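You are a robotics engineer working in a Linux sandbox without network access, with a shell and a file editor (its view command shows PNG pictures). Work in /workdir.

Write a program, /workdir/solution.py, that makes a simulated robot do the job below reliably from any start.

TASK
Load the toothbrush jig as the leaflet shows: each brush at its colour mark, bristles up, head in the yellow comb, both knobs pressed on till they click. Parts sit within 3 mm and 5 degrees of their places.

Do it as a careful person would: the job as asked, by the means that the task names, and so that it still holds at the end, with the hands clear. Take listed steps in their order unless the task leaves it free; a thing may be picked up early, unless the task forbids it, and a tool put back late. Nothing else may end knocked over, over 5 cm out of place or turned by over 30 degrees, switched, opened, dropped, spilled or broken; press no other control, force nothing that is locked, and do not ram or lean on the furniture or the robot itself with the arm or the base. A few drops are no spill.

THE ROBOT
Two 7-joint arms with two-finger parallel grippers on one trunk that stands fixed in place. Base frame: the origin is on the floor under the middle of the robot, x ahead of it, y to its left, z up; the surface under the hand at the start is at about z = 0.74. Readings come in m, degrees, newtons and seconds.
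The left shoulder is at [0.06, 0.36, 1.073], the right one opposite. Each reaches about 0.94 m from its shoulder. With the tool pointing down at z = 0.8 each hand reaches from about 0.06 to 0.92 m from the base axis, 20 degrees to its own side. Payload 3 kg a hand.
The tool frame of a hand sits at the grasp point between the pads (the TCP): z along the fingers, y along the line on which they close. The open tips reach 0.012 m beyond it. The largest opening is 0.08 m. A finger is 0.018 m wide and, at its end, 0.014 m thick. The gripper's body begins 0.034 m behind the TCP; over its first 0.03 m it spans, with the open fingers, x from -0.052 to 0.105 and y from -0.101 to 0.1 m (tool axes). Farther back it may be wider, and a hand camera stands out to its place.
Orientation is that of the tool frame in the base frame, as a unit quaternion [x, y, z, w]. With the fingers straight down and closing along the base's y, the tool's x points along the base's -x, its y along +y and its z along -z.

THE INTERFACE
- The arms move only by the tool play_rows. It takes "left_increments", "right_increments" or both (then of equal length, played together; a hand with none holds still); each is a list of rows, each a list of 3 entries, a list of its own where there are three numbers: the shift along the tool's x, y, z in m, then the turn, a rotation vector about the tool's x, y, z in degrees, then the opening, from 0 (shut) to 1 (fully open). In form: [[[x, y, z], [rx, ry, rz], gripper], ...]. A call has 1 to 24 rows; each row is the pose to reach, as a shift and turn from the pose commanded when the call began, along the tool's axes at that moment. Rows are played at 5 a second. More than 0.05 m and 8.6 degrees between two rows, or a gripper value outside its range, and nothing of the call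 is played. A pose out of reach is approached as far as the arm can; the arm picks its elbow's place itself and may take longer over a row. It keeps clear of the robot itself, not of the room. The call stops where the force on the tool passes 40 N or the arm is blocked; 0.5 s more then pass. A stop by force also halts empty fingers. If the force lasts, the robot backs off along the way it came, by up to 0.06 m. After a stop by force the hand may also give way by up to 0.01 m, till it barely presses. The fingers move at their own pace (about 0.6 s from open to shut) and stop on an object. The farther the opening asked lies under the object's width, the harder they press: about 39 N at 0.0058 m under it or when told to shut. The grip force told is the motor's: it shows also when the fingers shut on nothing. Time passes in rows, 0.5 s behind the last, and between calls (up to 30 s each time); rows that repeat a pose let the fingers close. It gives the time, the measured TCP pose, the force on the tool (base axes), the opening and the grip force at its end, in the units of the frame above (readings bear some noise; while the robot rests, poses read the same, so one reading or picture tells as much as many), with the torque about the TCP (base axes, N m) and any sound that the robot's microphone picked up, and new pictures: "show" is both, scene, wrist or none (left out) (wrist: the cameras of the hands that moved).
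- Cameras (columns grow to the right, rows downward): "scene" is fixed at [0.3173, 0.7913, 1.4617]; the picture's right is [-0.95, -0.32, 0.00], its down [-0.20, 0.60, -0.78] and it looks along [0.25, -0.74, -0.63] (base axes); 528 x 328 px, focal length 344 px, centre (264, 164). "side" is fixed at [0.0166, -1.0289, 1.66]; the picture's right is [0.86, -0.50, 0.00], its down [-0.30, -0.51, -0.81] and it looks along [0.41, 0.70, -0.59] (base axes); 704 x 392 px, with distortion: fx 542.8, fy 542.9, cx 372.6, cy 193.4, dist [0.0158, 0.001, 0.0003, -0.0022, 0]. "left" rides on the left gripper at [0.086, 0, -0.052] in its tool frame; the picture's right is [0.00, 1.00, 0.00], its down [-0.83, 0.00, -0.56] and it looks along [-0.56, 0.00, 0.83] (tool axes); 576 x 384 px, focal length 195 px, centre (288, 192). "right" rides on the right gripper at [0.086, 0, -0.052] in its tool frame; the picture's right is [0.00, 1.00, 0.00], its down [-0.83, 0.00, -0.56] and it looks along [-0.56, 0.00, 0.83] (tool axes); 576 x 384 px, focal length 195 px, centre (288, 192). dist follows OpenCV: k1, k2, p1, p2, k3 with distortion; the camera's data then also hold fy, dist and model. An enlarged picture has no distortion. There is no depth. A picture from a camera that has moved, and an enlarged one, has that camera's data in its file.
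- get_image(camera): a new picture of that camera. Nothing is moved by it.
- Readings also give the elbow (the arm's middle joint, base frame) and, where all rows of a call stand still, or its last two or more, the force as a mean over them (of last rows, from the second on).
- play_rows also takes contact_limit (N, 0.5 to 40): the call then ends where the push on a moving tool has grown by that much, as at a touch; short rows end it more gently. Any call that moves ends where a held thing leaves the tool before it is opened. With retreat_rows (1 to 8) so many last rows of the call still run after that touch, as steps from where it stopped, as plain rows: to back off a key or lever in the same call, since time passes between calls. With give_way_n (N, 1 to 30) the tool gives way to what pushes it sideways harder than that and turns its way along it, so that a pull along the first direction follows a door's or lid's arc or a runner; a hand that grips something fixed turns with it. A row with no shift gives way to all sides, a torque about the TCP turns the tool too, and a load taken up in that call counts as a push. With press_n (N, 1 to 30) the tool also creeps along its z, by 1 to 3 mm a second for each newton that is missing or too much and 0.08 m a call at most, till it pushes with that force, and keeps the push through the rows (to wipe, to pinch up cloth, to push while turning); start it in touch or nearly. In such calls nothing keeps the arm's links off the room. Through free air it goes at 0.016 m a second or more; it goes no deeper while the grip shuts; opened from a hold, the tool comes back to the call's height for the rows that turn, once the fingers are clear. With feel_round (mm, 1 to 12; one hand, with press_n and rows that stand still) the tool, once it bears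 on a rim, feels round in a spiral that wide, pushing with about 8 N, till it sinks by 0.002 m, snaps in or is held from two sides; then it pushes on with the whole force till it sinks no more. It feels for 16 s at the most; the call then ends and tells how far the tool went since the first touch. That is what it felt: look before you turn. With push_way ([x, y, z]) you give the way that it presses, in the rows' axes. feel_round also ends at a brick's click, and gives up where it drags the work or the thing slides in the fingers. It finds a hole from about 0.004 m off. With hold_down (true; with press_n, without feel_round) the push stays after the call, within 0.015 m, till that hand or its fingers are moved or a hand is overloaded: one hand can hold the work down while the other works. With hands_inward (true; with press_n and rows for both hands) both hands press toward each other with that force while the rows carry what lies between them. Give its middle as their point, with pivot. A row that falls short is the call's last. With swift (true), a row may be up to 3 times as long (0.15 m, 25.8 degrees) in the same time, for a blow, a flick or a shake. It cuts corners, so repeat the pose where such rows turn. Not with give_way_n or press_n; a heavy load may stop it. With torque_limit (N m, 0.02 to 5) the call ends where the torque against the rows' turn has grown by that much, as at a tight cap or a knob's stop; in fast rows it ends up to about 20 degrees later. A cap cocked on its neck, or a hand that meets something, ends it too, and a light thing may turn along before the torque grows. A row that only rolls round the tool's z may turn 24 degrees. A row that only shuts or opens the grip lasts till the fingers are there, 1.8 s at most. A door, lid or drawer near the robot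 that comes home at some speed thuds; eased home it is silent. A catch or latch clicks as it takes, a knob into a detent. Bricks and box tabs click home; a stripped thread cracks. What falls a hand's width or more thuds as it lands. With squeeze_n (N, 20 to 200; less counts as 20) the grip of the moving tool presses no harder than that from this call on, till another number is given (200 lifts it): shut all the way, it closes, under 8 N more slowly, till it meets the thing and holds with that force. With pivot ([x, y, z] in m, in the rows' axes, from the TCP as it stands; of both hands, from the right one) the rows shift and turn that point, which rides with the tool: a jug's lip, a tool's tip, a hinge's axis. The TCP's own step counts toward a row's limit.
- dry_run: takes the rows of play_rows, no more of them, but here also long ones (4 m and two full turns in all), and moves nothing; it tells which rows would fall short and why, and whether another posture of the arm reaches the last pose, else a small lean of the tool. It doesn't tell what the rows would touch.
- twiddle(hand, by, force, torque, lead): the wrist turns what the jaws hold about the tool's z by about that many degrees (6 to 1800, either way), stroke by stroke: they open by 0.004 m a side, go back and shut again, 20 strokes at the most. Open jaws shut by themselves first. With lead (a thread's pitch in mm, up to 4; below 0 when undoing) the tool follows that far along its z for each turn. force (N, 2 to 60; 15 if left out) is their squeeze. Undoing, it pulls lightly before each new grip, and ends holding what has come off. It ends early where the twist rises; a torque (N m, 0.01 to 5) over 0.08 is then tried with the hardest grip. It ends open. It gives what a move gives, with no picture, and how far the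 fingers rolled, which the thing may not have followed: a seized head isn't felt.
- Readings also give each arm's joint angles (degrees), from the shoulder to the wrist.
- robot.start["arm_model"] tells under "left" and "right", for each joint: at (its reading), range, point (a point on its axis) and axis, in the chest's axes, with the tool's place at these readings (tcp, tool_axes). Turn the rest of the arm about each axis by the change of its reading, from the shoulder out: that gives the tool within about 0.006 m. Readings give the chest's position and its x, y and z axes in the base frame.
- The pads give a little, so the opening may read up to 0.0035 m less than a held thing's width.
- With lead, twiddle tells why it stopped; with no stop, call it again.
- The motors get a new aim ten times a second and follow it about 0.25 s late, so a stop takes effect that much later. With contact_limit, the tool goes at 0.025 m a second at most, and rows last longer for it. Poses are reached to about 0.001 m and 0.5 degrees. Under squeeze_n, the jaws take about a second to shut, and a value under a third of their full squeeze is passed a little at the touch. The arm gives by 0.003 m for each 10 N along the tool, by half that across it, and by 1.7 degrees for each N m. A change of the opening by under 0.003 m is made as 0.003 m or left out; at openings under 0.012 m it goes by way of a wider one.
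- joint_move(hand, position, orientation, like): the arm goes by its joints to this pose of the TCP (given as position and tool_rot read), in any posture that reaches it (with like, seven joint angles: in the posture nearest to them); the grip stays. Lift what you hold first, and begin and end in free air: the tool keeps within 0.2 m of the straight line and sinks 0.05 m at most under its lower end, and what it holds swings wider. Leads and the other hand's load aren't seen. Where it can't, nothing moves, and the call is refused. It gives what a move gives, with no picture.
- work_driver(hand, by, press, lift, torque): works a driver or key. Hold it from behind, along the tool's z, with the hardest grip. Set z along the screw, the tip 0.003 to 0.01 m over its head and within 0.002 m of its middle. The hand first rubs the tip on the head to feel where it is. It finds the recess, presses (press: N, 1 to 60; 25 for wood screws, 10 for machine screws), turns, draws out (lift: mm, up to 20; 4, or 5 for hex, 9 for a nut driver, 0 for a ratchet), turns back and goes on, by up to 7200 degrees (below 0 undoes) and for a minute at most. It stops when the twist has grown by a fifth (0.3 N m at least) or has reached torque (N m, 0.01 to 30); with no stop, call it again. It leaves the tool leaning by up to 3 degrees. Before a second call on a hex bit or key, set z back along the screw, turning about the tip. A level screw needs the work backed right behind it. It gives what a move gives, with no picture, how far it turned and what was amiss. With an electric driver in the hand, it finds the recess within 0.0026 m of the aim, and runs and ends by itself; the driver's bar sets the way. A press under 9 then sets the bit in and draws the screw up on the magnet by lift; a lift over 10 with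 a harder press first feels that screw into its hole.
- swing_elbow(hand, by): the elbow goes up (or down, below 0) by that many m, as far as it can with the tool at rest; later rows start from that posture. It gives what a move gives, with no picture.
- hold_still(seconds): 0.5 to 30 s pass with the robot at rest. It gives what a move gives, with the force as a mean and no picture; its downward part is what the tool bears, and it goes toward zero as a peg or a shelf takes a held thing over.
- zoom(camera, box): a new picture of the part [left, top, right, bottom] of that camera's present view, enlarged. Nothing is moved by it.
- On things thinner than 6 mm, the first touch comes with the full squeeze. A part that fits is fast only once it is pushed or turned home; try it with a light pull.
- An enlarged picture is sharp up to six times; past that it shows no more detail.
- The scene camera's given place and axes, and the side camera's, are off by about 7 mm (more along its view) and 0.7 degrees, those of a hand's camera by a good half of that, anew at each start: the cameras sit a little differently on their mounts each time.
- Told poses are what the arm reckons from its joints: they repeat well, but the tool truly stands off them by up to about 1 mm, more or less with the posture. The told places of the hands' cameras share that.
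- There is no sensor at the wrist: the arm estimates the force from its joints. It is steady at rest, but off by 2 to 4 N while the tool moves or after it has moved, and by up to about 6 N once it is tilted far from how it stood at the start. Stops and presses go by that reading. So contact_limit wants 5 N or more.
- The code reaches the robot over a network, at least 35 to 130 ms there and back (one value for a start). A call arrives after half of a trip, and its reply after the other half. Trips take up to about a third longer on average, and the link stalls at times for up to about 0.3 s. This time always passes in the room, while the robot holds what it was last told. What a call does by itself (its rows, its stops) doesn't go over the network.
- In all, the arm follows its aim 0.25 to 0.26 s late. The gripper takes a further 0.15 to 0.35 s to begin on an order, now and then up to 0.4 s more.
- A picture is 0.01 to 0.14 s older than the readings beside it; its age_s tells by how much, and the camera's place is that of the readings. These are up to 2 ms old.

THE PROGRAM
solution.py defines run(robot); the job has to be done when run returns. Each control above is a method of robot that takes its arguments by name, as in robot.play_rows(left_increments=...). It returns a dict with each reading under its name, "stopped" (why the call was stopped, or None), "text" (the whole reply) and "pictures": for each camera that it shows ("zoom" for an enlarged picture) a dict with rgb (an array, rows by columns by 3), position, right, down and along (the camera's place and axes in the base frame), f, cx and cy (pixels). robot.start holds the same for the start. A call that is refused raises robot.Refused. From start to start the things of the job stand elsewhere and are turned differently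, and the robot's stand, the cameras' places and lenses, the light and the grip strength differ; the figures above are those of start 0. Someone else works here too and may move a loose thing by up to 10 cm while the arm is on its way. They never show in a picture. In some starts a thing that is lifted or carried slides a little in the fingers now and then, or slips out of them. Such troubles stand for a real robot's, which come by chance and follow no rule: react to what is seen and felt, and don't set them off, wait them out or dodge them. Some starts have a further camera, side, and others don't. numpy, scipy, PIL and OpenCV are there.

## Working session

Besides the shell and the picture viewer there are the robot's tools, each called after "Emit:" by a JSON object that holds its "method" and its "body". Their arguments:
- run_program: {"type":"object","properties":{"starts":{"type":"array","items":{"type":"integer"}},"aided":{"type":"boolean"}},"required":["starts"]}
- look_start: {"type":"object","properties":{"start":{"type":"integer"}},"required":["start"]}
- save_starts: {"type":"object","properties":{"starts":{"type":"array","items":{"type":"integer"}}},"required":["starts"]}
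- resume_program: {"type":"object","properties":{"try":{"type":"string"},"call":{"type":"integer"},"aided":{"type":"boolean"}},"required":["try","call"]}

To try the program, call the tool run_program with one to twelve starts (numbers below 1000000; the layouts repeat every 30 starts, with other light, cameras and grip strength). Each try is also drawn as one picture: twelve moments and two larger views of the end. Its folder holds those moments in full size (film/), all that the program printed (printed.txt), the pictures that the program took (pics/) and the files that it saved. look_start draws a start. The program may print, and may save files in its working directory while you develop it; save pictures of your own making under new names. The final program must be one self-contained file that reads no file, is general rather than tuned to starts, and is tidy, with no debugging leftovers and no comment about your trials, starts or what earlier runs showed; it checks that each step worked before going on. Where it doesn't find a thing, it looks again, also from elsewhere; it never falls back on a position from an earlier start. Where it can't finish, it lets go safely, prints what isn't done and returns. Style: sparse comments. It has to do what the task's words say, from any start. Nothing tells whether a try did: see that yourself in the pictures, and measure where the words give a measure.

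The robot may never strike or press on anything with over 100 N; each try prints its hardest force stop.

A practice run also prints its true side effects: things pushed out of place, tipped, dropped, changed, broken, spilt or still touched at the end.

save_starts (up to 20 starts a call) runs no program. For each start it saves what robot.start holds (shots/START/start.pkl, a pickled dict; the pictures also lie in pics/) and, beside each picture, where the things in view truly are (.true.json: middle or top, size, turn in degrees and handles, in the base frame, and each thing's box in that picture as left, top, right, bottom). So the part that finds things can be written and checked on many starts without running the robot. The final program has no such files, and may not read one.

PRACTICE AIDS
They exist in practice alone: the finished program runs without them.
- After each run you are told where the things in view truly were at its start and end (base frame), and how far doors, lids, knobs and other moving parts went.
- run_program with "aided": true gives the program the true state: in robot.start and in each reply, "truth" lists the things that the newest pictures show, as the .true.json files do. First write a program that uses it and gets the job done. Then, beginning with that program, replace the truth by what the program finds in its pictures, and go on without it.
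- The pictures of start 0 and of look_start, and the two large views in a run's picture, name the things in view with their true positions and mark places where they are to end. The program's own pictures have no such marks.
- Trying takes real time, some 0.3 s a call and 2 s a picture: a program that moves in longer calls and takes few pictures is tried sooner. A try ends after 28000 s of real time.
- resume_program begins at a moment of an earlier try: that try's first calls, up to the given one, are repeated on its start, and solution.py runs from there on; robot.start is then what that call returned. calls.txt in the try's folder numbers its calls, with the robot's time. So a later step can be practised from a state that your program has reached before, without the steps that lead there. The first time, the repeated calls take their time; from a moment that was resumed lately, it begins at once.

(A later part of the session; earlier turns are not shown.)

```bash
cd /workdir/dev; cat p6_job.py
```

```text
# ---------------------------------------------------------------- the job

HOVER = 55 * MM
TABLE_GUESS = 0.74


def in_place(seat, T):
    off = inv(seat) @ T
    return (np.abs(off[:3, 3]) < np.array((2.1, 2.1, 3.5)) * MM).all() and (np.abs(angles(off)) < 2).all()


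class Cell:
    """The two hands and what they know of the table."""

    def __init__(self, robot):
        self.hands = left, right = Hand(robot, "left"), Hand(robot, "right")
        left.other, right.other = right, left
        self.jig, self.marks, self.fixed, self.parts = None, [], [], []
        self.doubts = []  # places where something unseen was felt
        self.duds = []  # places that were looked at in vain

    @property
    def table(self):
        return self.jig[2, 3] - PLATE

    def seated(self, *sorts):
        return [part for part in self.parts if part.seat is not None and part.kind.sort in sorts]

    def loose(self, kind):
        return [part for part in self.parts if part.seat is None and part.kind.upright is kind]

    def propped(self, part):
        level_on_table = abs(part.T[2, 3] - self.table) < 2 * MM and abs(angles(part.T)[1]) < 1
        return not (level_on_table and part.kind in part.kind.upright.stances)

    def fallen(self, part):
        return part.kind is not part.kind.upright or self.propped(part)

    def things(self, *without):
        return [(part.T, part.kind.solid) for part in self.parts if part not in without]

    def room(self, *without):
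        brushes = [part for part in self.seated("brush") if part not in without]
        return Room(self.table, self.fixed + self.doubts + self.things(*without, *brushes)
                    + [(part.T, SEATED_BRUSH) for part in brushes])

    def rooms(self, part):
        """What is in the way of taking a part, and of seating it: the fingers fit between the brushes."""
        return self.room(part), self.room(part, *self.seated("brush"))

    def cover(self, *without):
        return Boxes([(self.jig, WALLS + POSTS)] + self.things(*without))

    # Moving about

    def park(self, hand):
        goal = tool_pose(0.62, 0.61 * hand.side, hand.shoulder[2] - 0.12)
        if norm((hand.tool - goal)[:3, 3]) > 0.02:
            rise = hand.within_reach(raised(hand.tool, np.clip(goal[2, 3] - 0.05 - hand.tool[2, 3], 0, 0.12)))
            self.carry(hand, rise, goal)
            hand.unwind()

    def make_way(self, hand):
        """Parks the other hand, and this one too if its shoulder has wound itself up."""
        self.park(hand.other)
        if abs(hand.joints[0]) > 90:
            self.park(hand)

    def carry(self, hand, *goals, **options):
        arrived = hand.move(*goals, **options)
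        hand.check_grip()
        if not arrived:
            raise Trouble(f"the {hand.name} hand was stopped on its way")

    def travel(self, hand, goal, gap=None):
        """Goes to a pose over whatever lies between, with the other hand out of the way."""
        self.make_way(hand)
        room, load = self.room(hand.part), hand.part and (hand.part.kind.boxes, inv(hand.hold))
        width = round(max(hand.gap, gap or 0), 3)
        ends = min(12 * MM, *(room.spare(T, width, load) - 0.5 * MM for T in (hand.tool, goal)))
        for height in self.table + np.array((0, 70, 85, 100, 120, 150, 200)) * MM:
            way = [raised(T, max(0.0, height - T[2, 3])) for T in (hand.tool, goal)]
            if all(room.spare(T, width, load) > ends for T in hand.path(way, 0.012)[len(hand.path(way[:1], 0.012)):]):
                break
        self.carry(hand, *way, goal, gap=gap)
        hand.unwind()

    # Looking

    def find_jig(self):
        hand = self.hands[0]
        self.make_way(hand)
        for x, y in ((0.58, 0.08), (0.62, -0.05), (0.6, 0.25), (0.48, 0.05)):
            self.carry(hand, tool_pose(x, y, TABLE_GUESS + 0.26), gap=OPEN)
            view = hand.look()
            jig = spot_jig([view], TABLE_GUESS + PLATE)
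            if jig is not None:
                sockets = [("not light", SOCKETS)]
                self.jig, agreement = fit([("light", PLATE_RIM)] + sockets, jig, [view], FLAT, None, (8, 4, 2))
                self.marks = read_marks([view], fit(sockets, self.jig, [view], SHIFTS, None, (4, 2))[0])
                note("jig", show(self.jig), agreement, self.marks)
                if agreement > 0.4:
                    return
        raise Lost("the jig was not found")

    def study(self, hand):
        """Calibrates a hand's camera on the jig."""
        s, (x, y, z), views = hand.side, self.jig[:3, 3], []
        self.make_way(hand)
        for extra in (0.0, 0.03):
            for T, ends in ((tool_pose(x - 0.01, y + 0.05 * s, z + 0.15), (1, -1)),
                            (tool_pose(x - 0.05, y + 0.05 * s, z + 0.13, 60 * s), (s,)),
                            (tool_pose(x - 0.08, y + 0.10 * s, z + 0.12, 0, -25), (s,)),
                            (tool_pose(x - 0.05, y + 0.14 * s, z + 0.14, -45 * s, 20), (s,)),
                            (tool_pose(x + 0.05, y + 0.13 * s, z + 0.14, -90 * s), (s, -s))):
                self.carry(hand, hand.within_reach(raised(T, extra)), gap=OPEN)
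                views += [hand.look(apply(self.jig, block((-125, 70), (60 * e, 185 * e), (0,)))) for e in ends]
            hand.jig, agreement = calibrate(hand, views, self.jig, jig_outline(self.marks))
            note(hand.name, show(hand.jig), agreement, show(hand.mount))
            if agreement > 0.7:
                hand.doubt = 1.5 * MM
                return views
        raise Lost(f"the {hand.name} camera could not be calibrated")

    def overview(self, hand, shift=0.0):
        """Views of a hand's side of the table."""
        s, (x, y, z), views = hand.side, self.jig[:3, 3] + (shift, shift * hand.side, shift), []
        self.make_way(hand)
        for T in (tool_pose(x + 0.05, y + 0.13 * s, z + 0.14, -90 * s), tool_pose(x + 0.06, y + 0.28 * s, z + 0.25),
                  tool_pose(x - 0.11, y + 0.32 * s, z + 0.25), tool_pose(x - 0.24, y + 0.2 * s, z + 0.25, 0, 14)):
            T = hand.within_reach(T)
            self.carry(hand, hand.within_reach(raised(hand.tool, max(0.0, z + 0.13 - hand.tool[2, 3]))), T, gap=OPEN)
            views.append(hand.look())
        return views

    def missing(self, kind):
        return sum(wanted is kind for wanted, _ in self.steps()) - sum(part.kind.upright is kind for part in self.parts)

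    def failures(self, line):
        return sum(norm((line - dud)[:2, 3]) < 0.03 for dud in self.duds)

    def take_stock(self, views, before):
        """Finds the loose parts; one that has moved since before may have tumbled, and gets a closer look."""
        self.parts = [part for part in self.parts if part.seat is not None]
        area = (0.6, self.jig[1, 3]), (0.44, 0.72)
        top, kinds = TopView(views, *area, self.cover()), (*COMBS.values(), BAR, *BRUSHES.values(), KNOB)
        for kind in filter(self.missing, kinds):
            self.parts += [Part(kind, T) for T in
                           detect(top, kind, self.missing(kind), self.table, [(self.jig, JIG_SOLID)] + self.things())]
        for part in [part for part in self.parts if before and part.seat is None]:
            if not any(old.kind is part.kind and norm((old.T - part.T)[:3, 3]) < 4 * MM for old in before):
                self.parts.remove(part)
                if not self.examine(part.kind, part.line) and not self.failures(part.line):
                    self.parts.append(part)
        for kind in filter(self.missing, kinds):
            lines = [old.line for old in before if old.kind.upright is kind and old.seat is None
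                     and self.fallen(old) and old.T[2, 3] < self.table + 42 * MM]
            lines += rummage(kind, self.single_out(kind, views), *area, self.table)
            for i in np.argsort([i + 4 * self.failures(line) for i, line in enumerate(lines)])[:3]:
                if self.missing(kind) and not self.examine(kind, lines[i]):
                    self.duds.append(lines[i])
        return not any(map(self.missing, kinds))

    def survey(self, views=None):
        before, self.doubts = self.parts, []
        views = views or [view for hand in self.hands for view in self.overview(hand)]
        if not self.take_stock(views, before):
            more = [view for hand in self.hands[::-1] for view in self.overview(hand, 0.06)]
            self.take_stock(more + views, self.parts)

    def single_out(self, kind, views):
        alike = (kind.colour, "blue") if kind.colour == "white" else (kind.colour,)
        known = [(part.T, part.kind.solid) for part in self.parts if part.kind.colour in alike]
        for view in views:
            view.single_out(kind.colour, known + self.fixed[1:] + [(self.jig, WALLS + [mark(y, -1) for y in SLOTS])])
        return views

    def nearer_hand(self, T):
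        left, right = self.hands
        return right if T[1, 3] < self.jig[1, 3] / 2 else left

    def look_from(self, hand, tool, points=None):
        tool = hand.within_reach(tool)
        while self.room().spare(tool, OPEN) < 10 * MM:
            tool = hand.within_reach(pose(-0.01, 0, 0.01) @ tool)
        self.travel(hand, tool, OPEN)
        return hand.look(points)

    def examine(self, kind, line, looks=2):
        """Looks from all round at what lies along a line, and notes it if it is a part of this kind."""
        hand, reach = self.nearer_hand(line), kind.half / MM + 25
        points = apply(line, block((-reach, reach), (-30, 30), (-20, 30)))
        height = self.table + 0.1 + 0.4 * kind.half
        tools = [tool_pose(*line[:2, 3], height, angles(line)[0] + yaw) for yaw in (0, 90, 180, 270)]
        tools = sorted((T for T in tools if hand.spare_turn(T) > 16), key=lambda T: hand.split(T)[3])
        views = [self.look_from(hand, T, points) for T in tools]
        line = trace(kind, line, self.single_out(kind, views))
        note("trace", show(line))
        stance, T, agreement = recognise(kind, line, views, hand.jig[2, 3] - PLATE, self.cover())
        if 0.3 < agreement < 0.56 and looks > 1:
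            return self.examine(kind, Part(stance, T).line, looks - 1)
        known = [part for part in self.parts if part.kind.upright is kind]
        if agreement < 0.56 or any(norm((part.T - T)[:3, 3]) < 10 * MM for part in known):
            return False
        if kind is KNOB:
            stance, T = self.find_bore(hand, stance, T)
        note("examine", kind.name, show(stance.stance)[3:], agreement, show(T))
        self.parts.append(Part(stance, T, examined=True))
        return True

    def find_bore(self, hand, stance, T):
        """Looks at one end of a knob from close by; gives the way in which it lies, and its pose."""
        yaw = 0
        if stance is LYING_KNOB:
            T = min(T, T @ pose(yaw=180), key=lambda S: abs(wrap(angles(S)[0] - hand.bearing(S) + 45 * hand.side)))
            yaw = angles(T)[0]
        points = apply(T, block((-20, 20), (-20, 20), (0, 20)))
        view = self.look_from(hand, tool_pose(*T[:2, 3], T[2, 3] + 0.07, yaw), points)
        T, _ = fit(stance.outline, T, [view], ROUND, None, (3, 1.5))
        if stance is LYING_KNOB and not hollow(T @ stance.stance, view):
            return stance, T @ pose(yaw=180)
        if stance is KNOB and hollow(raised(T, KNOB.top), view):
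            return UPTURNED_KNOB, T
        return stance, T

    def seek(self, part):
        """Looks for a part round the place where it is expected."""
        self.parts.remove(part)
        kind, (x, y) = part.kind.upright, part.T[:2, 3]
        view = self.look_from(self.nearer_hand(part.T), tool_pose(x - 0.03, y, self.table + 0.22))
        lines = rummage(kind, self.single_out(kind, [view]), (x, y), (kind.half + 0.1,) * 2, self.table)
        if not any(self.examine(kind, line) for line in lines[:2]):
            raise Trouble(f"the {kind.name} is not where it should be")

    def prepare(self):
        self.find_jig()
        close, views = [], []
        for hand in self.hands:
            close += self.study(hand)
            self.marks = read_marks(close, hand.jig)
            note(self.marks)
            views += self.overview(hand)
        self.jig = self.hands[0].jig.copy()
        self.jig[:3, 3] = np.mean([hand.jig[:3, 3] for hand in self.hands], 0)
        self.fixed = [(self.jig, JIG_SOLID)]
        leaflet = spot_leaflet(views, self.jig)
        if leaflet is None:
            leaflet = spot_leaflet(views + self.overview(self.hands[1], 0.06), self.jig)
        if leaflet is not None:
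            self.fixed.append((leaflet @ LEAFLET_LEAN, LEAFLET))
        with contextlib.suppress(Trouble):
            self.survey(views)

    def sight(self, hand, part, tool, gap):
        """Goes over a loose part and measures it from close by; the bar is also seen from over a hole."""
        views, over = [], raised(tool, HOVER)
        if part.kind is BAR:
            way = part.T[:3, 0] * np.sign(part.T[:3, 0] @ tool[:3, 0])
            for T in (pose(*way * shift) @ over for shift in (0.11, 0.08, -0.13, -0.09)):
                if not views and self.room().approach(hand, T, gap) >= 0:
                    self.travel(hand, T, gap)
                    views.append(hand.look(apply(part.T, BAR.corners)))
        self.travel(hand, over, gap)
        views.append(hand.look(apply(part.T, part.kind.corners)))
        if not self.propped(part):
            part.T[2, 3] = hand.jig[2, 3] - PLATE
        freedom = ROUND if part.kind.sort == "knob" else FLAT
        T, agreement = fit(part.kind.outline, part.T, views, freedom, self.cover(part), (10, 5, 2.5, 1.2))
        note("sight", part.kind.name, round(agreement, 2), show(T), show(inv(part.T) @ T))
        if agreement < (0.45 if part.examined else 0.6):
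            self.parts.remove(part)
            self.duds.append(part.line)
            raise Trouble(f"the {part.kind.name} is not where it was")
        part.T = T

    def gauge(self, hand, least=0.0, helper=None):
        """Measures how the part sits in the hand, as far as the cameras can tell; gives the hand's view."""
        kind, T = hand.part.kind, hand.tool @ inv(hand.hold)
        views = [hand.look()]
        if helper:
            views.append(helper.look())
            views[1].own += views[0].own
        if kind.sort != "knob":
            S, agreement = fit_held(kind, T, views)
            note("gauge", kind.name, round(agreement, 2), show(inv(T) @ S))
            if agreement < least:
                raise Trouble(f"the {kind.name} sits badly in the fingers")
            if agreement > 0.4:
                T, hand.hold = S, inv(S) @ hand.tool
        views[0].own.append((T, kind.solid))
        return views[0]

    def aim(self, hand, local, height, offset=None):
        """Measures the jig and the held part from this posture; gives the part's seat."""
        views = []
        if offset is not None:
            self.travel(hand, hand.within_reach(pose(*offset) @ raised(hand.jig @ local @ hand.hold, height)))
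            views.append(self.gauge(hand))
        self.travel(hand, raised(hand.jig @ local @ hand.hold, height))
        views.append(self.gauge(hand, 0.5))
        combs = self.seated("comb") if hand.part.kind.sort == "brush" else []
        outline = jig_outline(self.marks) + [(shade, [apply(comb.seat, piece) for piece in pieces])
                                             for comb in combs for shade, pieces in comb.kind.outline[:1]]
        freedom = FLAT if offset is None else SHIFTS
        jig, agreement = fit(outline, hand.jig, views, freedom, self.cover(hand.part, *combs), (2.5, 1.2))
        note("aim", round(agreement, 2), show(inv(hand.jig) @ jig))
        return (jig if agreement > 0.5 else hand.jig) @ local

    def check(self, part, least):
        """Whether a part lies in its seat, as the hand that put it there sees it."""
        view = part.placer.look(apply(part.T, part.kind.corners))
        T, part.agreement = fit_level(part.kind.outline, part.T, [view], freedom=measurable(part.kind, FLAT))
        note("check", part.kind.name, round(part.agreement, 2), show(inv(part.T) @ T))
        if part.agreement > least and in_place(part.T, T):
            return True
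        part.seat = None
        if part.agreement <= max(least, 0.76):
            raise Trouble(f"the {part.kind.name} does not lie as it was put")
        part.T = T
        return False

    # Handling

    def pick(self, hand, part, grasp):
        self.sight(hand, part, part.T @ grasp.approach, grasp.gap + 0.02)
        self.take(hand, part, grasp.approach, grasp.hold, grasp.gap)

    def take(self, hand, part, approach, hold, gap):
        goal = part.T @ approach
        self.carry(hand, raised(goal, part.kind.top + 4 * MM), gap=gap)
        if hand.touch(goal, 7) and hand.tool[2, 3] > goal[2, 3] + 2.5 * MM:
            raise Trouble(f"the fingers met something beside the {part.kind.name}")
        hand.grip(0.0)
        if not 0.4 * part.kind.width < hand.gap < part.kind.width + 5 * MM:
            raise Trouble(f"the {part.kind.name} was not gripped")
        x, _, z = apply(inv(goal), hand.tool[:3, 3])
        hand.part, hand.hold = part, hold @ pose(x, 0, z)
        self.carry(hand, raised(hand.tool, 0.04), stride=0.015)

    def lower(self, hand, T, height):
        """Lowers the held part from this height until it touches; gives how far it stays above T."""
        self.carry(hand, raised(T @ hand.hold, height), stride=0.015)
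        hand.touch(raised(T @ hand.hold, -1.5 * MM))
        return hand.height(T)

    def wiggle(self, hand, seat, along, across):
        """Feels for the seat along a small rectangle, with a light push."""
        loop = [(1, -1), (1, -1 / 3), (1, 1 / 3), (1, 1), (-1, 1), (-1, 1 / 3), (-1, -1 / 3), (-1, -1)]
        hand.press(4, [seat[:3, :3] @ (x * along * MM, y * across * MM, 0) for x, y in loop * 2 + [(0, 0)] * 3])
        return hand.height(seat)

    def release(self, hand, T, slack=5 * MM):
        hand.part.T, hand.part = T, None
        hand.grip(hand.gap + 2 * slack)
        self.carry(hand, raised(hand.tool, 0.025), stride=0.012)
        self.carry(hand, raised(hand.tool, HOVER - 0.025), gap=0.045)

    def put_down(self, hand, T):
        self.gauge(hand)
        self.travel(hand, raised(T @ hand.hold, 0.04))
        self.gauge(hand)
        if self.lower(hand, T, 14 * MM) > (7 + 4 * len(self.doubts)) * MM:
            self.doubts.append((T, hand.part.kind.solid))
            raise Trouble(f"something lies under the {hand.part.kind.name}")
        self.release(hand, T)

    def drag(self, hand, part, tool, shift):
        local = inv(part.T) @ tool
        self.sight(hand, part, tool, 0.04)
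        tool = part.T @ local
        self.carry(hand, raised(tool, 8 * MM), gap=0.0)
        hand.touch(raised(tool, -4 * MM))
        hand.press(5, [(0, 0, 0)] * 3 + list(np.linspace((0, 0, 0), shift, int(norm(shift) / (6 * MM)) + 2)))
        self.carry(hand, raised(hand.tool, HOVER), gap=0.05)
        part.T = pose(*shift * 0.9) @ part.T
        self.seek(part)

    def hand_over(self, part, giver, first, give, taker, second):
        """One hand takes the part across its sides from the other, and lays it down."""
        righted = part.kind.righted
        across = part.kind.stance @ inv(righted.stance) @ second.hold
        self.pick(giver, part, first)
        self.carry(giver, giver.within_reach(raised(giver.tool, give[2, 3] - giver.tool[2, 3])), give)
        self.carry(taker, give @ inv(giver.hold) @ across @ pose(z=-0.1), gap=0.06)
        self.gauge(giver, 0.4, taker)
        take = giver.tool @ inv(giver.hold) @ across
        self.carry(taker, take @ pose(z=-0.08), gap=righted.width + 0.022)
        self.carry(taker, take @ pose(z=-0.035), stride=0.02)
        if not taker.touch(take, 8):
            taker.grip(0.0)
        if not 0.4 * righted.width < taker.gap < righted.width + 8 * MM:
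            taker.move(take, gap=0.04)
            taker.move(take @ pose(z=-0.12))
            raise Trouble(f"the {taker.name} hand did not get the {righted.name}")
        giver.grip(giver.gap + 0.02)
        giver.part, taker.part, taker.hold, part.kind = None, part, second.hold, righted
        self.carry(giver, giver.tool @ pose(z=-0.12), stride=0.02)
        self.lay_aside(taker)
        self.seek(part)

    def lay_aside(self, hand):
        part, seat = hand.part, self.jig @ self.open_steps()[0][1]
        part.T = hand.tool @ inv(hand.hold)
        stop = plan_stop(self.hands, *self.rooms(part), part, seat, hand, hand.hold)
        if stop is None:
            raise Lost(f"there is no room to lay the {part.kind.name} down")
        self.put_down(hand, stop)

    def tilt(self, part, hand, grasp, hold, stop):
        """Sets a knob down so far tipped over that it settles on its next face."""
        self.pick(hand, part, grasp)
        hand.hold = hold
        self.put_down(hand, stop)
        self.seek(part)

    def insert(self, hand, local):
        """Lowers the held part into its seat and lets go; tells whether it went in."""
        kind, back = hand.part.kind, (hand.jig @ local @ hand.hold)[:3, 0]
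        if kind is KNOB:
            seat = self.aim(hand, local, 24 * MM, (0, 0, 0.04))
            if self.lower(hand, seat, 18 * MM) > 7 * MM:
                hand.press(8, feel_round=4)
            home = hand.height(seat) < 7 * MM
        elif kind is BAR:
            seat = self.aim(hand, local, 36 * MM, back * 0.11 + (0, 0, 0.025))
            home = self.lower(hand, seat, 29 * MM) < 5 * MM
            for along in (0.7, 2, 3.2):
                home = home or self.wiggle(hand, seat, along, 2) < 5 * MM
        elif kind.sort == "comb":
            seat = self.aim(hand, local, 16 * MM, back * 0.09 + hand.jig[:3, :3] @ (-0.8 * local[0, 3], 0, 0.052))
            home = self.lower(hand, seat, 11 * MM) < 1.8 * MM
            for size in (1.3, 1.8, 2.5):
                home = home or self.wiggle(hand, seat, size, 1.5 * size) < 2.2 * MM
        else:
            seat = self.aim(hand, local, 22 * MM)
            home = self.lower(hand, seat, 13 * MM) < 2.5 * MM
        if home:
            self.release(hand, seat, 1.8 * MM if kind.sort == "brush" else 4 * MM)
        else:
            self.carry(hand, raised(hand.tool, 0.025), stride=0.012)
        return home

    def click(self, hand, knob, clicks):
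        """Presses a knob on with the shut fingertips."""
        yaw = hand.split(hand.tool)[3]
        top = tool_pose(*apply(knob.T, (0, 0, KNOB.top + 12 * MM)), yaw)
        self.carry(hand, raised(top, 0.03), gap=0.0)
        self.carry(hand, raised(top, 7 * MM), stride=0.012)
        hand.touch(raised(top, -2 * MM))
        for force in (18, 25, 30):
            if hand.clicks == clicks:
                hand.press(force)
        self.carry(hand, raised(top, 0.02), stride=0.01)
        self.carry(hand, raised(top, 0.04), gap=0.045)
        if hand.clicks == clicks:
            raise Trouble("the knob did not click")

    def fit_in(self, hand, part, local):
        """Seats the held part, and takes it up again while it lies askew."""
        clicks = hand.clicks
        for again in range(3):
            if again:
                self.take_back(part)
            if not (self.insert(hand, local) or self.insert(hand, local)):
                raise Trouble(f"the {part.kind.name} did not go in")
            part.placer, part.hold = hand, hand.hold
            if part.kind is KNOB:
                self.click(hand, part, clicks)
            if part.kind is KNOB or self.check(part, 0.55):
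                part.seat, self.duds = local, []
                return
        raise Trouble(f"the {part.kind.name} stays askew in its seat")

    def take_back(self, part):
        hand, hold, gap = part.placer, part.hold, part.kind.width + 4 * MM
        if part.kind.sort == "brush":
            neck = neck_grasp(part.kind, 0)
            if hand.reaches(part.T @ neck.hold):
                hold, gap = neck.hold, neck.gap
                self.travel(hand, raised(part.T @ hold, 0.04), gap)
        self.take(hand, part, hold, hold, gap)

    def inspect(self):
        """Looks at each seated brush again, and seats those anew that have been knocked."""
        for part in sorted(self.seated("brush"), key=lambda part: part.placer.name):
            local = part.seat
            self.travel(part.placer, raised(part.T @ part.hold, HOVER), 0.045)
            if not self.check(part, np.clip(0.66, part.agreement - 0.2, part.agreement - 0.1)):
                self.take_back(part)
                self.fit_in(part.placer, part, local)

    def advance(self, kind, seat):
        """Seats a part of this kind, or rights one, or brings one to where it can be taken."""
        parts = self.loose(kind)
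        parts.sort(key=lambda part: norm((part.T - seat)[:3, 3]) if kind is KNOB else -part.T[1, 3])
        if not parts:
            raise Trouble(f"no {kind.name} is in sight")
        fallen = [part for part in parts if self.fallen(part)]
        for part in fallen:
            plan = not self.propped(part) and plan_righting(self.hands, *self.rooms(part), part, seat)
            if plan:
                note("tilt" if kind is KNOB else "handover", kind.name)
                (self.tilt if kind is KNOB else self.hand_over)(part, *plan)
                return
        for part in [] if fallen else parts:
            plan = plan_direct(self.hands, *self.rooms(part), part, seat)
            if plan:
                _, hand, grasp, target = plan
                note("direct", part.kind.name, hand.name, grasp.along, grasp.pitch, grasp.roll, grasp.gap)
                self.pick(hand, part, grasp)
                self.fit_in(hand, part, inv(self.jig) @ target)
                return
        for part in fallen or parts:
            plan = plan_relay(self.hands, *self.rooms(part), part, seat)
            if plan:
                hand, grasp, stop = plan
                note("relay", part.kind.name, hand.name, grasp.along, grasp.pitch, grasp.roll, grasp.skew, grasp.gap, show(stop))
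                self.pick(hand, part, grasp)
                self.put_down(hand, stop)
                if fallen or grasp.skew:
                    self.seek(part)
                return
        for part in fallen or parts:
            plan = plan_drag(self.hands, self.room(part), part)
            if plan:
                hand, tool, shift = plan
                note("drag", part.kind.name, hand.name, show(tool), shift)
                self.drag(hand, part, tool, shift)
                return
        raise Trouble(f"no {kind.name} is within reach")

    def free(self, hand):
        """Lays down what a hand holds, or takes the empty hand off the work."""
        if hand.part:
            hand.move(raised(hand.tool, 0.04), stride=0.015)
            hand.check_grip()
            self.lay_aside(hand)
        elif hand.tool[2, 3] < TABLE_GUESS + 0.1:
            hand.grip(hand.gap + 4 * MM)
            hand.move(raised(hand.tool, HOVER), stride=0.015)

    def clear(self):
        for hand in sorted(self.hands, key=lambda hand: hand.part is not None):
            self.free(hand)

    def steps(self):
        yield from ((COMBS[colour], pose(COMB_X[colour] * MM, yaw=90)) for colour in COMBS)
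        yield from ((BRUSHES[colour], pose(0, y * MM, COMB_FLOOR * MM)) for colour, y in zip(self.marks, SLOTS))
        yield BAR, pose(POST_X * MM, 0, SHOULDER * MM, 90)
        yield from ((KNOB, pose(POST_X * MM, y * MM, SHOULDER * MM + BAR.top)) for y in (POST_Y, -POST_Y))

    def open_steps(self):
        seats = [part.seat[:3, 3] for part in self.parts if part.seat is not None]
        return [(kind, local) for kind, local in self.steps() if all(norm(seat - local[:3, 3]) > MM for seat in seats)]

    def work(self):
        troubles, surveyed, inspected, tries = 0, 0, None, collections.Counter()
        while steps := self.open_steps():
            tries[len(steps)] += 1 + (surveyed < troubles)
            TAG[0] = steps[0][0].name
            if tries[len(steps)] > 24:
                raise Lost(f"the {steps[0][0].name} could not be seated")
            try:
                if surveyed < troubles:
                    self.clear()
                    self.survey()
                    surveyed = troubles
                fallen = [(kind, local) for kind, local in steps if any(map(self.fallen, self.loose(kind)))]
                kind, local = (fallen or steps)[0]
                if not fallen and kind is not KNOB and inspected != (troubles, kind is BAR):
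                    self.inspect()
                    inspected = troubles, kind is BAR
                self.advance(kind, self.jig @ local)
            except Trouble as trouble:
                print(f"Looking again: {trouble}.")
                troubles += 1

    def leave(self):
        """Sets down whatever a hand still holds and parks both."""
        for hand in self.hands:
            with contextlib.suppress(Trouble, Lost, hand.robot.Refused):
                self.free(hand)
            with contextlib.suppress(Trouble, hand.robot.Refused):
                if hand.part:
                    hand.touch(raised(hand.tool, self.table - hand.tool[2, 3]))
                    self.release(hand, hand.tool @ inv(hand.hold))
                self.park(hand)


def run(robot):
    cell = Cell(robot)
    try:
        cell.prepare()
        EXTRA.update({h.name: (h.jig, h.mount) for h in cell.hands})
        cell.work()
        print("The jig is loaded.")
    except Exception as reason:
        left = ", ".join(kind.name for kind, _ in cell.open_steps()) if cell.parts else "all parts"
        print(f"Giving up: {reason}. Not loaded: {left}.")
    cell.leave()
```

```bash
cd /workdir/dev; cat p1_geometry.py p2_shapes.py p4_hand.py
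```

```text
"""Loads the toothbrush jig: two combs, ten brushes, the keeper bar and two knobs.

Everything is measured with the hand cameras. Lengths are in m, angles in degrees.
Poses are 4 x 4 matrices in the base frame. A part's own frame sits in the middle of
its underside, with x along its length (towards the head of a brush).
"""
import collections
import contextlib
import functools
import itertools

import cv2
import numpy as np
from scipy.optimize import least_squares
from scipy.spatial.transform import Rotation

MM = 0.001
inv = np.linalg.inv
norm = np.linalg.norm


class Trouble(Exception):
    """A step did not work; the parts have to be looked at again."""


class Lost(Exception):
    """The job cannot go on."""


# ---------------------------------------------------------------- geometry

def pose(x=0.0, y=0.0, z=0.0, yaw=0.0, pitch=0.0, roll=0.0):
    T = np.eye(4)
    if yaw or pitch or roll:
        T[:3, :3] = Rotation.from_euler("ZYX", [yaw, pitch, roll], degrees=True).as_matrix()
    T[:3, 3] = x, y, z
    return T


def twist(v):
    """The pose for a shift and a rotation vector in radians."""
    T = np.eye(4)
    T[:3, :3] = cv2.Rodrigues(np.array(v[3:6], float))[0]
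    T[:3, 3] = v[:3]
    return T


def apply(T, points):
    return np.asarray(points) @ T[:3, :3].T + T[:3, 3]


def raised(T, height):
    return pose(z=height) @ T


def angles(T):
    """Yaw, pitch and roll."""
    return np.degrees([np.arctan2(T[1, 0], T[0, 0]), -np.arcsin(np.clip(T[2, 0], -1, 1)),
                       np.arctan2(T[2, 1], T[2, 2])])


def wrap(angle, middle=0.0):
    return (angle - middle + 180) % 360 - 180 + middle


def block(x, y, z):
    """The corners of a box, from its ranges in mm."""
    return np.array(list(itertools.product(x, y, z)), float) * MM


def disc(x, y, z, rx, ry=None, n=16):
    a = np.arange(n) * 2 * np.pi / n
    return np.column_stack([x + rx * np.cos(a), y + (ry or rx) * np.sin(a), np.full(n, z)]) * MM


def spans(low, high, n):
    cuts = np.linspace(low, high, n + 1)
    return list(zip(cuts, cuts[1:]))


class Boxes:
    """Oriented boxes that stand in the way of the hand or of the view."""

    def __init__(self, placed):
        items = [(T, piece.min(0), piece.max(0)) for T, pieces in placed for piece in pieces]
        self.middle = np.array([apply(T, (low + high) / 2) for T, low, high in items])
        self.axes = np.array([T[:3, :3].T for T, _, _ in items])
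        self.half = np.array([(high - low) / 2 for _, low, high in items])

    def clearance(self, other, T, limit=20 * MM):
        """The least gap, up to the limit, to other boxes that are moved by T."""
        middle, axes = apply(T, other.middle), other.axes @ T[:3, :3].T
        extent = [np.einsum("nak,na->nk", np.abs(a), h) for a, h in ((self.axes, self.half), (axes, other.half))]
        offset = self.middle[:, None] - middle
        i, j = np.nonzero((np.abs(offset) - extent[0][:, None] - extent[1] < limit).all(-1))
        if not len(i):
            return limit
        a, b = self.axes[i], axes[j]
        ways = np.concatenate([a, b, np.cross(a[:, :, None], b[:, None]).reshape(-1, 9, 3) + 1e-9], 1)
        ways /= norm(ways, axis=2, keepdims=True)
        gaps = np.abs(ways @ offset[i, j, :, None])
        for own, half in ((a, self.half[i]), (b, other.half[j])):
            gaps -= np.abs(ways @ own.transpose(0, 2, 1)) @ half[..., None]
        return min(limit, gaps.max(1).min())

    def hide(self, eye, points, margin=0.0):
        """Which points the boxes hide from the eye."""
        hidden = np.zeros(len(points), bool)
        for middle, axes, half in zip(self.middle, self.axes, self.half + margin):
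            start, ray = axes @ (eye - middle), (points - eye) @ axes.T + 1e-12
            a, b = (-half - start) / ray, (half - start) / ray
            near, far = np.minimum(a, b).max(1), np.maximum(a, b).min(1)
            hidden |= (near < far) & (near > 0) & (far < 1)
        return hidden


# ---------------------------------------------------------------- shapes
# Sizes are given in mm, as are the places on the jig.
# An outline is a list of (shade, convex pieces); the shade is what sets it off in a picture.

PLATE = 10 * MM
SLOTS = [29 * (4.5 - i) for i in range(10)]
MARK_X, POST_X, POST_Y = -110.5, 5.5, 166
COMB_X = {"yellow": 48.5, "blue": -48.5}
COMB_FLOOR, SOCKET_TOP, SHOULDER, PIN_TOP = 16, 7.6, 29, 52.5


def socket(x, side):
    return [block((x - 12.4, x + 12.4), (156.7 * side, 161.8 * side), (0, SOCKET_TOP))] + [
        block((x + 7.6 * s, x + 12.4 * s), (140.2 * side, 156.7 * side), (0, SOCKET_TOP)) for s in (1, -1)]


def mark(y, inset=0):
    return block((MARK_X - 6.9 + inset, MARK_X + 6.9 - inset), (y - 10.4 + inset, y + 10.4 - inset), (0,))


SOCKETS = [piece for x in COMB_X.values() for side in (1, -1) for piece in socket(x, side)]
WALLS = [block(x, (-146, 146), (0, 25)) for x in ((-102.5, -96.5), (97, 103))]
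POSTS = [block((POST_X - r, POST_X + r), (y - r, y + r), (0, top))
         for y in (POST_Y, -POST_Y) for r, top in ((8, SHOULDER), (3, PIN_TOP))]
BASE = [block((-120, 105), (-179, 179), (-10, 0)), block((-12, 12), (-200, 200), (-10, -4))]
JIG_SOLID = BASE + WALLS + POSTS + SOCKETS
PLATE_RIM = [block(x, y, (0,)) for x in spans(-120, 105, 4) for y in spans(-179, 179, 6)]


def comb_outline(colour, slot, halo):
    """A bright colour spreads beyond its edges by the halo."""
    sides = [-156] + [y + s * slot / 2 for y in SLOTS[::-1] for s in (-1, 1)] + [156]
    teeth, across = list(zip(sides[::2], sides[1::2])), (-7 - halo, 7 + halo)
    body = [block(x, across, (0, COMB_FLOOR + halo)) for x in spans(-156, 156, 12)]
    body += [np.vstack([block((a - halo / 2, b + halo / 2), across, (COMB_FLOOR, 22 + halo)),
                        block((a + 1.6 - halo / 2, b - 1.6 + halo / 2), across, (26 + halo,))]) for a, b in teeth]
    return [(colour, body), ("lit " + colour, [block((a + 1.6, b - 1.6), (-7, 7), (26,)) for a, b in teeth])]


def brush_pieces():
    """The brush from tail to head; a section is its place, half width, bottom and top."""
    sections = [(-94.4, 2.5, 1.6, 8.3), (-91.5, 4.7, 1.4, 9.3), (-87.2, 5.1, 5.2, 9.6), (-82, 5.8, 0, 10.5),
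                (-70, 6.7, -0.5, 11.6), (-50, 7.2, -0.4, 11.8), (-25, 6.8, -0.4, 12), (-5, 6, -0.4, 11.4),
                (12, 6.5, -0.4, 11.5), (27, 4.7, 1.1, 10.3), (42, 3.6, 2, 7.7), (55, 3.1, 1.8, 6.6), (64, 4.7, 1, 7.5),
                (76, 6.8, 0.6, 6.2), (87, 5.9, 1.4, 6.4), (92, 3.7, 2.4, 6), (94.1, 1.3, 2.9, 4.4)]
    cos, sin = (1.035 * f(np.radians(np.arange(15, 360, 30))) for f in (np.cos, np.sin))
    rings = [np.column_stack([np.full(12, x), half * cos, (high + low + (high - low) * sin) / 2])
             for x, half, low, high in sections]
    return [np.vstack(pair) * MM for pair in zip(rings, rings[1:])]


BRUSH_CAP, BRUSH_BODY = np.vstack(brush_pieces()[:2]), brush_pieces()[2:]
BRUSH_PADS = [disc(-8.2, 0, 11.2, 9.3, 3.9), disc(15.9, 0, 11.1, 10.8, 5.8)]
BRISTLES = np.vstack([disc(77.9, 0, z, 13.2, 5.3, 12) for z in (5, 17.8)])


def rolled(roll):
    """A turn of a brush about its middle line."""
    return pose(z=5.7 * MM, roll=roll) @ pose(z=-5.7 * MM)


class Kind:
    """A sort of part, lying in one way. The pads grip it up to its flank; turns leave it looking the same."""

    def __init__(self, sort, colour, outline, solid, width, flank, turns):
        self.sort, self.colour, self.name = sort, colour, f"{colour} {sort}"
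        self.outline, self.solid, self.turns = outline, solid, turns
        self.width, self.flank = width * MM, flank * MM
        self.boxes, self.corners = Boxes([(pose(), solid)]), np.vstack(solid)
        self.half, _, self.top = self.corners.max(0)
        self.back = solid[0][:, 2].max()
        self.upright, self.stance, self.stances, self.righted = self, pose(), [self], None

    def turned(self, turn):
        S = turn @ pose(z=-self.back / 2)
        S = raised(S, -apply(S, self.corners)[:, 2].min())
        outline = [(shade, [apply(S, p) for p in pieces if np.ptp(p[:, 2])]) for shade, pieces in self.outline]
        solid = [apply(S, piece) for piece in self.solid]
        _, width, height = np.ptp(solid[0], axis=0) / MM
        kind = Kind(self.sort, self.colour, outline, solid, width, 0.5 * height + 3, (0,))
        kind.upright, kind.stance = self.upright, S @ self.stance
        return kind

    def tumble(self, turn, righted):
        """Adds a way to lie after a fall; a quarter turn leads from it to the righted one."""
        self.stances.append(self.turned(turn))
        self.stances[-1].righted = righted
        return self.stances[-1]


def brush_kind(colour):
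    outline = [(colour, BRUSH_BODY + [BRISTLES]), ("not " + colour, BRUSH_PADS)]
    if colour == "white":
        outline = [("light", BRUSH_BODY[:10]), ("blue", BRUSH_PADS + [BRUSH_CAP, BRISTLES])]
    solid = [block((-94, 30), (-7, 7), (0, 11)), block((30, 62), (-4.5, 4.5), (0, 9)),
             block((62, 94), (-6.5, 6.5), (0, 18))]
    kind = Kind("brush", colour, outline, solid, 13, 8, (0,))
    sides = [kind.tumble(pose(roll=roll), kind) for roll in (90, -90)]
    kind.tumble(pose(pitch=-2.5, roll=180), sides[0])
    return kind


def comb_kind(colour, slot, halo):
    solid = [block((-156, 156), (-7, 7), (0, 26))]
    kind = Kind("comb", colour, comb_outline(colour, slot, halo), solid, 14, 24, (0, 180))
    kind.tumble(pose(roll=180), kind.tumble(pose(roll=90), kind))
    return kind


BRUSHES = {colour: brush_kind(colour) for colour in ("green", "pink", "orange", "white")}
SEATED_BRUSH = [block((-94, 62), (-5, 5), (0, 11)), block((62, 94), (-6.5, 6.5), (0, 14))]  # it yields a little
COMBS = {"blue": comb_kind("blue", 15.9, 0.1), "yellow": comb_kind("yellow", 8.7, 0.65)}
BAR = Kind("bar", "red", [("red", [block(x, (-9, 9), (0, 10)) for x in spans(-178, 178, 12)]),
                          ("not lit red", [disc(x, 0, 10, 3.6) for x in (POST_Y, -POST_Y)])],
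           [block((-178, 178), (-9, 9), (0, 10))], 18, 10, (0, 180))
BAR.tumble(pose(roll=90), BAR)
KNOB = Kind("knob", "brass",
            [("brass", [np.vstack([disc(0, 0, z, r, n=24) for z, r in ((0, 9), (16.5, 9), (18, 7.7))])])],
            [block((-9, 9), (-9, 9), (0, 18))], 18, 16, range(0, 360, 30))
LYING_KNOB = KNOB.tumble(pose(pitch=90), KNOB)
UPTURNED_KNOB = KNOB.tumble(pose(pitch=180), LYING_KNOB)
AROUND_KNOB = [disc(22 * np.cos(a), 22 * np.sin(a), 0, 4) for a in np.arange(12) * np.pi / 6]
LEAFLET_LEAN = pose(pitch=30)
LEAFLET = [block((0, 30), (-212, 212), (-10, 310))]
LEAFLET_FACE = [apply(LEAFLET_LEAN, block((0,), y, z)) for y in spans(-210, 210, 6) for z in spans(0, 240, 4)]


def finger_pieces(gap):
    """Both fingers in the tool frame."""
    h = gap / MM / 2
    steps = (((-9, 9), 0, 14.5, (-5, 12)), ((-10, 10), 7, 20, (-13, -5)), ((-10.5, 10.5), 10, 26, (-34, -13)))
    return [block(x, (s * (h + a), s * (h + b)), z) for s in (1, -1) for x, a, b, z in steps]


PALM = [block((-24, 24), (-102, 102), (-60, -34))]
BODY = [(pose(), PALM + [block((-32, 32), (-103, 103), (-125, -60)), block((-53, -24), (-19, 19), (-82, -41)),
                         block((-90, 90), (-90, 90), (-230, -125))]),
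        (pose(94 * MM, 0, -65 * MM, pitch=-34), [block((-15, 15), (-15, 15), (-15, 15))])]
HAND_BODY = Boxes(BODY)
WHOLE_HAND = Boxes(BODY + [(pose(), finger_pieces(0.03))])


# ---------------------------------------------------------------- hands

DOWN = np.diag([-1.0, 1.0, -1.0, 1.0])
OPEN = 0.08
WRIST, WRIST_ASIDE, FOLDED, STRETCHED = 0.207, 0.088, 0.235, 0.712


def tool_pose(x, y, z, yaw=0.0, pitch=0.0, roll=0.0):
    """At yaw 0 the fingers point down and close along y, with the camera on the robot's side."""
    return pose(x, y, z, yaw, pitch, roll) @ DOWN


def camera_pose(picture):
    u, _, vt = np.linalg.svd(np.column_stack([picture[k] for k in ("right", "down", "along")]))
    T = pose(*picture["position"])
    T[:3, :3] = u @ vt
    return T


class Hand:
    """An arm with its gripper and camera. While it holds a part, hold is the tool's pose in the part's frame."""

    def __init__(self, robot, name):
        self.robot, self.name, self.side = robot, name, 1 if name == "left" else -1
        chest, axes = np.array(robot.start["chest position"]), np.array(robot.start["chest axes"])
        self.shoulder = chest + robot.start["arm_model"][name]["point"][0] @ axes
        self.mount, self.doubt = np.eye(4), 7 * MM
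        self.other, self.jig, self.part, self.hold, self.clicks = None, None, None, None, 0
        self.read(robot.start)
        self.opening = self.gap
        first = robot.start["pictures"][name]
        self.camera = inv(self.tool) @ camera_pose(first)
        self.f, self.centre = first["f"], np.array([first["cx"], first["cy"]])
        self.size = np.array(first["rgb"].shape[1::-1])
        rgb = first["rgb"][:250].reshape(-1, 3) + 1.0
        self.gains = np.median(rgb.mean(1, keepdims=True) / rgb, 0).astype(np.float32)

    def read(self, reply):
        self.tool = pose(*reply[self.name + "_position"])
        self.tool[:3, :3] = Rotation.from_quat(reply[self.name + "_tool_rot"]).as_matrix()
        self.gap, self.joints = reply[self.name + "_finger_gap"], reply[self.name + "_joint angles"]
        heard = reply["text"].partition("heard")[2]
        self.clicks += "snap" in heard or "click" in heard

    def split(self, T):
        """A pose as position, yaw and lean; the yaw is the one that the wrist can turn to."""
        axis = np.cross([0, 0, -1], T[:3, 2])
        lean = axis / max(norm(axis), 1e-9) * np.arccos(np.clip(-T[2, 2], -1, 1))
        yaw = angles(twist(np.r_[0, 0, 0, -lean]) @ T @ DOWN)[0]
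        return np.r_[T[:3, 3], wrap(yaw, self.bearing(T) - 45 * self.side), np.degrees(lean)]

    @staticmethod
    def join(v):
        return twist(np.r_[v[:3], np.radians(v[4:])]) @ tool_pose(0, 0, 0, v[3])

    def bearing(self, T):
        x, y, _ = apply(T, (0, 0, -WRIST)) - self.shoulder
        return np.degrees(np.arctan2(y, x))

    def span(self, T):
        """The distance from the shoulder to the wrist."""
        v = apply(T, (0, 0, -WRIST)) - self.shoulder
        along = v @ T[:3, 2]
        return np.hypot(along, norm(v - along * T[:3, 2]) - WRIST_ASIDE)

    def spare_reach(self, T):
        span = self.span(T)
        return min(STRETCHED - span, span - FOLDED)

    def spare_turn(self, T):
        return 164 - abs(self.split(T)[3] - self.bearing(T) + 45 * self.side)

    def reaches(self, T):
        return self.spare_reach(T) > 0 and self.spare_turn(T) > 14

    def is_at(self, T, slack=1.0):
        off = inv(T) @ self.tool
        turn = np.degrees(Rotation.from_matrix(off[:3, :3]).magnitude())
        return norm(off[:3, 3]) < 1.5 * MM * slack and turn < 1.3 * slack

    def within_reach(self, T):
        """The pose, shifted along the arm as far as needed."""
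        T = T.copy()
        while self.spare_reach(T) < 0.008:
            T[:2, 3] += (self.shoulder - T[:3, 3])[:2] * np.copysign(0.01, self.span(T) - 0.5)
        return T

    def play(self, steps, gap=None, **options):
        """Plays poses given relative to the present one; gives why it was stopped, if it was."""
        self.opening = self.opening if gap is None else gap
        rows = [[step[:3, 3].tolist(), Rotation.from_matrix(step[:3, :3]).as_rotvec(degrees=True).tolist(),
                 float(np.clip(self.opening / OPEN, 0, 1))] for step in steps]
        reply = self.robot.play_rows(**{self.name + "_increments": rows}, **options)
        self.read(reply)
        return reply["stopped"]

    def path(self, targets, stride):
        points, poses = [self.split(T) for T in (self.tool, *targets)], []
            turn = abs(b[3] - a[3]) + norm(b[4:] - a[4:])
            n = int(max(norm(b[:3] - a[:3]) / stride, turn / 7.5)) + 1
            poses += [self.join(a + (b - a) * k / n) for k in range(1, n + 1)]
        return poses

    def glide(self, targets, stride, **options):
        poses = self.path(targets, stride)
        for chunk in np.array_split(np.array(poses + poses[-1:]), len(poses) // 22 + 1):
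            if self.play([inv(self.tool) @ T for T in chunk], **options):
                return False
        return True

    def move(self, *targets, gap=None, stride=0.04):
        """Goes through the poses in free air; tells whether it arrived."""
        self.opening = self.opening if gap is None else gap
        return self.glide(targets, stride) and (
            self.is_at(targets[-1]) or self.glide(targets[-1:], stride) and self.is_at(targets[-1], 3))

    def touch(self, target, force=5):
        """Goes slowly to the pose; tells whether it met something."""
        return not self.glide([target], 0.04, contact_limit=force)

    def press(self, force, shifts=((0, 0, 0),) * 6, **options):
        """Pushes down with a force while it goes through shifts in the base frame."""
        axes = self.tool[:3, :3].T
        self.play([pose(*axes @ shift) for shift in shifts], press_n=force, push_way=(-axes[:, 2]).tolist(), **options)

    def grip(self, gap):
        self.play([pose()], gap)

    def check_grip(self):
        if self.part and self.gap < 4 * MM:
            part, self.part = self.part, None
            part.T = self.tool @ inv(self.hold)
            raise Trouble(f"the {part.kind.name} slipped out of the fingers")

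    def height(self, T):
        """How far the held part is above a pose."""
        self.check_grip()
        note("off", show(inv(T) @ self.tool @ inv(self.hold)))
        return (inv(T) @ self.tool @ inv(self.hold))[2, 3]

    def unwind(self):
        """Brings an elbow that has drifted sideways back over the arm."""
        q, bearing = self.joints, self.bearing(self.tool)
        high = self.tool[2, 3] > self.shoulder[2] - 0.17
        if 30 < abs(q[2]) < (180 if high else 65) and self.tool[2, 2] < -0.9:
            like = [-self.side * bearing, q[1] * np.cos(np.radians(q[2])), 0, q[3], 0, 45,
                    self.side * (self.split(self.tool)[3] - bearing)]
            note("unwind", self.name, q)
            with contextlib.suppress(self.robot.Refused):
                self.read(self.robot.joint_move(hand=self.name, position=self.tool[:3, 3].tolist(), like=like,
                                                orientation=Rotation.from_matrix(self.tool[:3, :3]).as_quat().tolist()))

    def look(self, points=None):
        """A picture, enlarged round the points if there are any."""
        if points is not None:
            frame = self.tool @ self.camera @ self.mount
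            p = apply(inv(frame), points)
            pixels = np.clip(self.centre + self.f * p[:, :2] / np.maximum(p[:, 2:], 0.01), 0, self.size)
            half = self.size / 2 * np.clip(((np.ptp(pixels, axis=0) + 12) / self.size).max(), 1 / 6, 1)
            middle = np.clip((pixels.min(0) + pixels.max(0)) / 2, half, self.size - half)
            if half[0] < 0.42 * self.size[0]:
                box = np.round(np.r_[middle - half, middle + half]).astype(int).tolist()
                return self.view(self.robot.zoom(camera=self.name, box=box)["pictures"]["zoom"])
        return self.view(self.robot.get_image(camera=self.name)["pictures"][self.name])

    def view(self, picture):
        # A picture's axes are told more finely than the tool's.
        self.tool = self.tool.copy()
        self.tool[:3, :3] = camera_pose(picture)[:3, :3] @ self.camera[:3, :3].T
        return View(picture, self)
```

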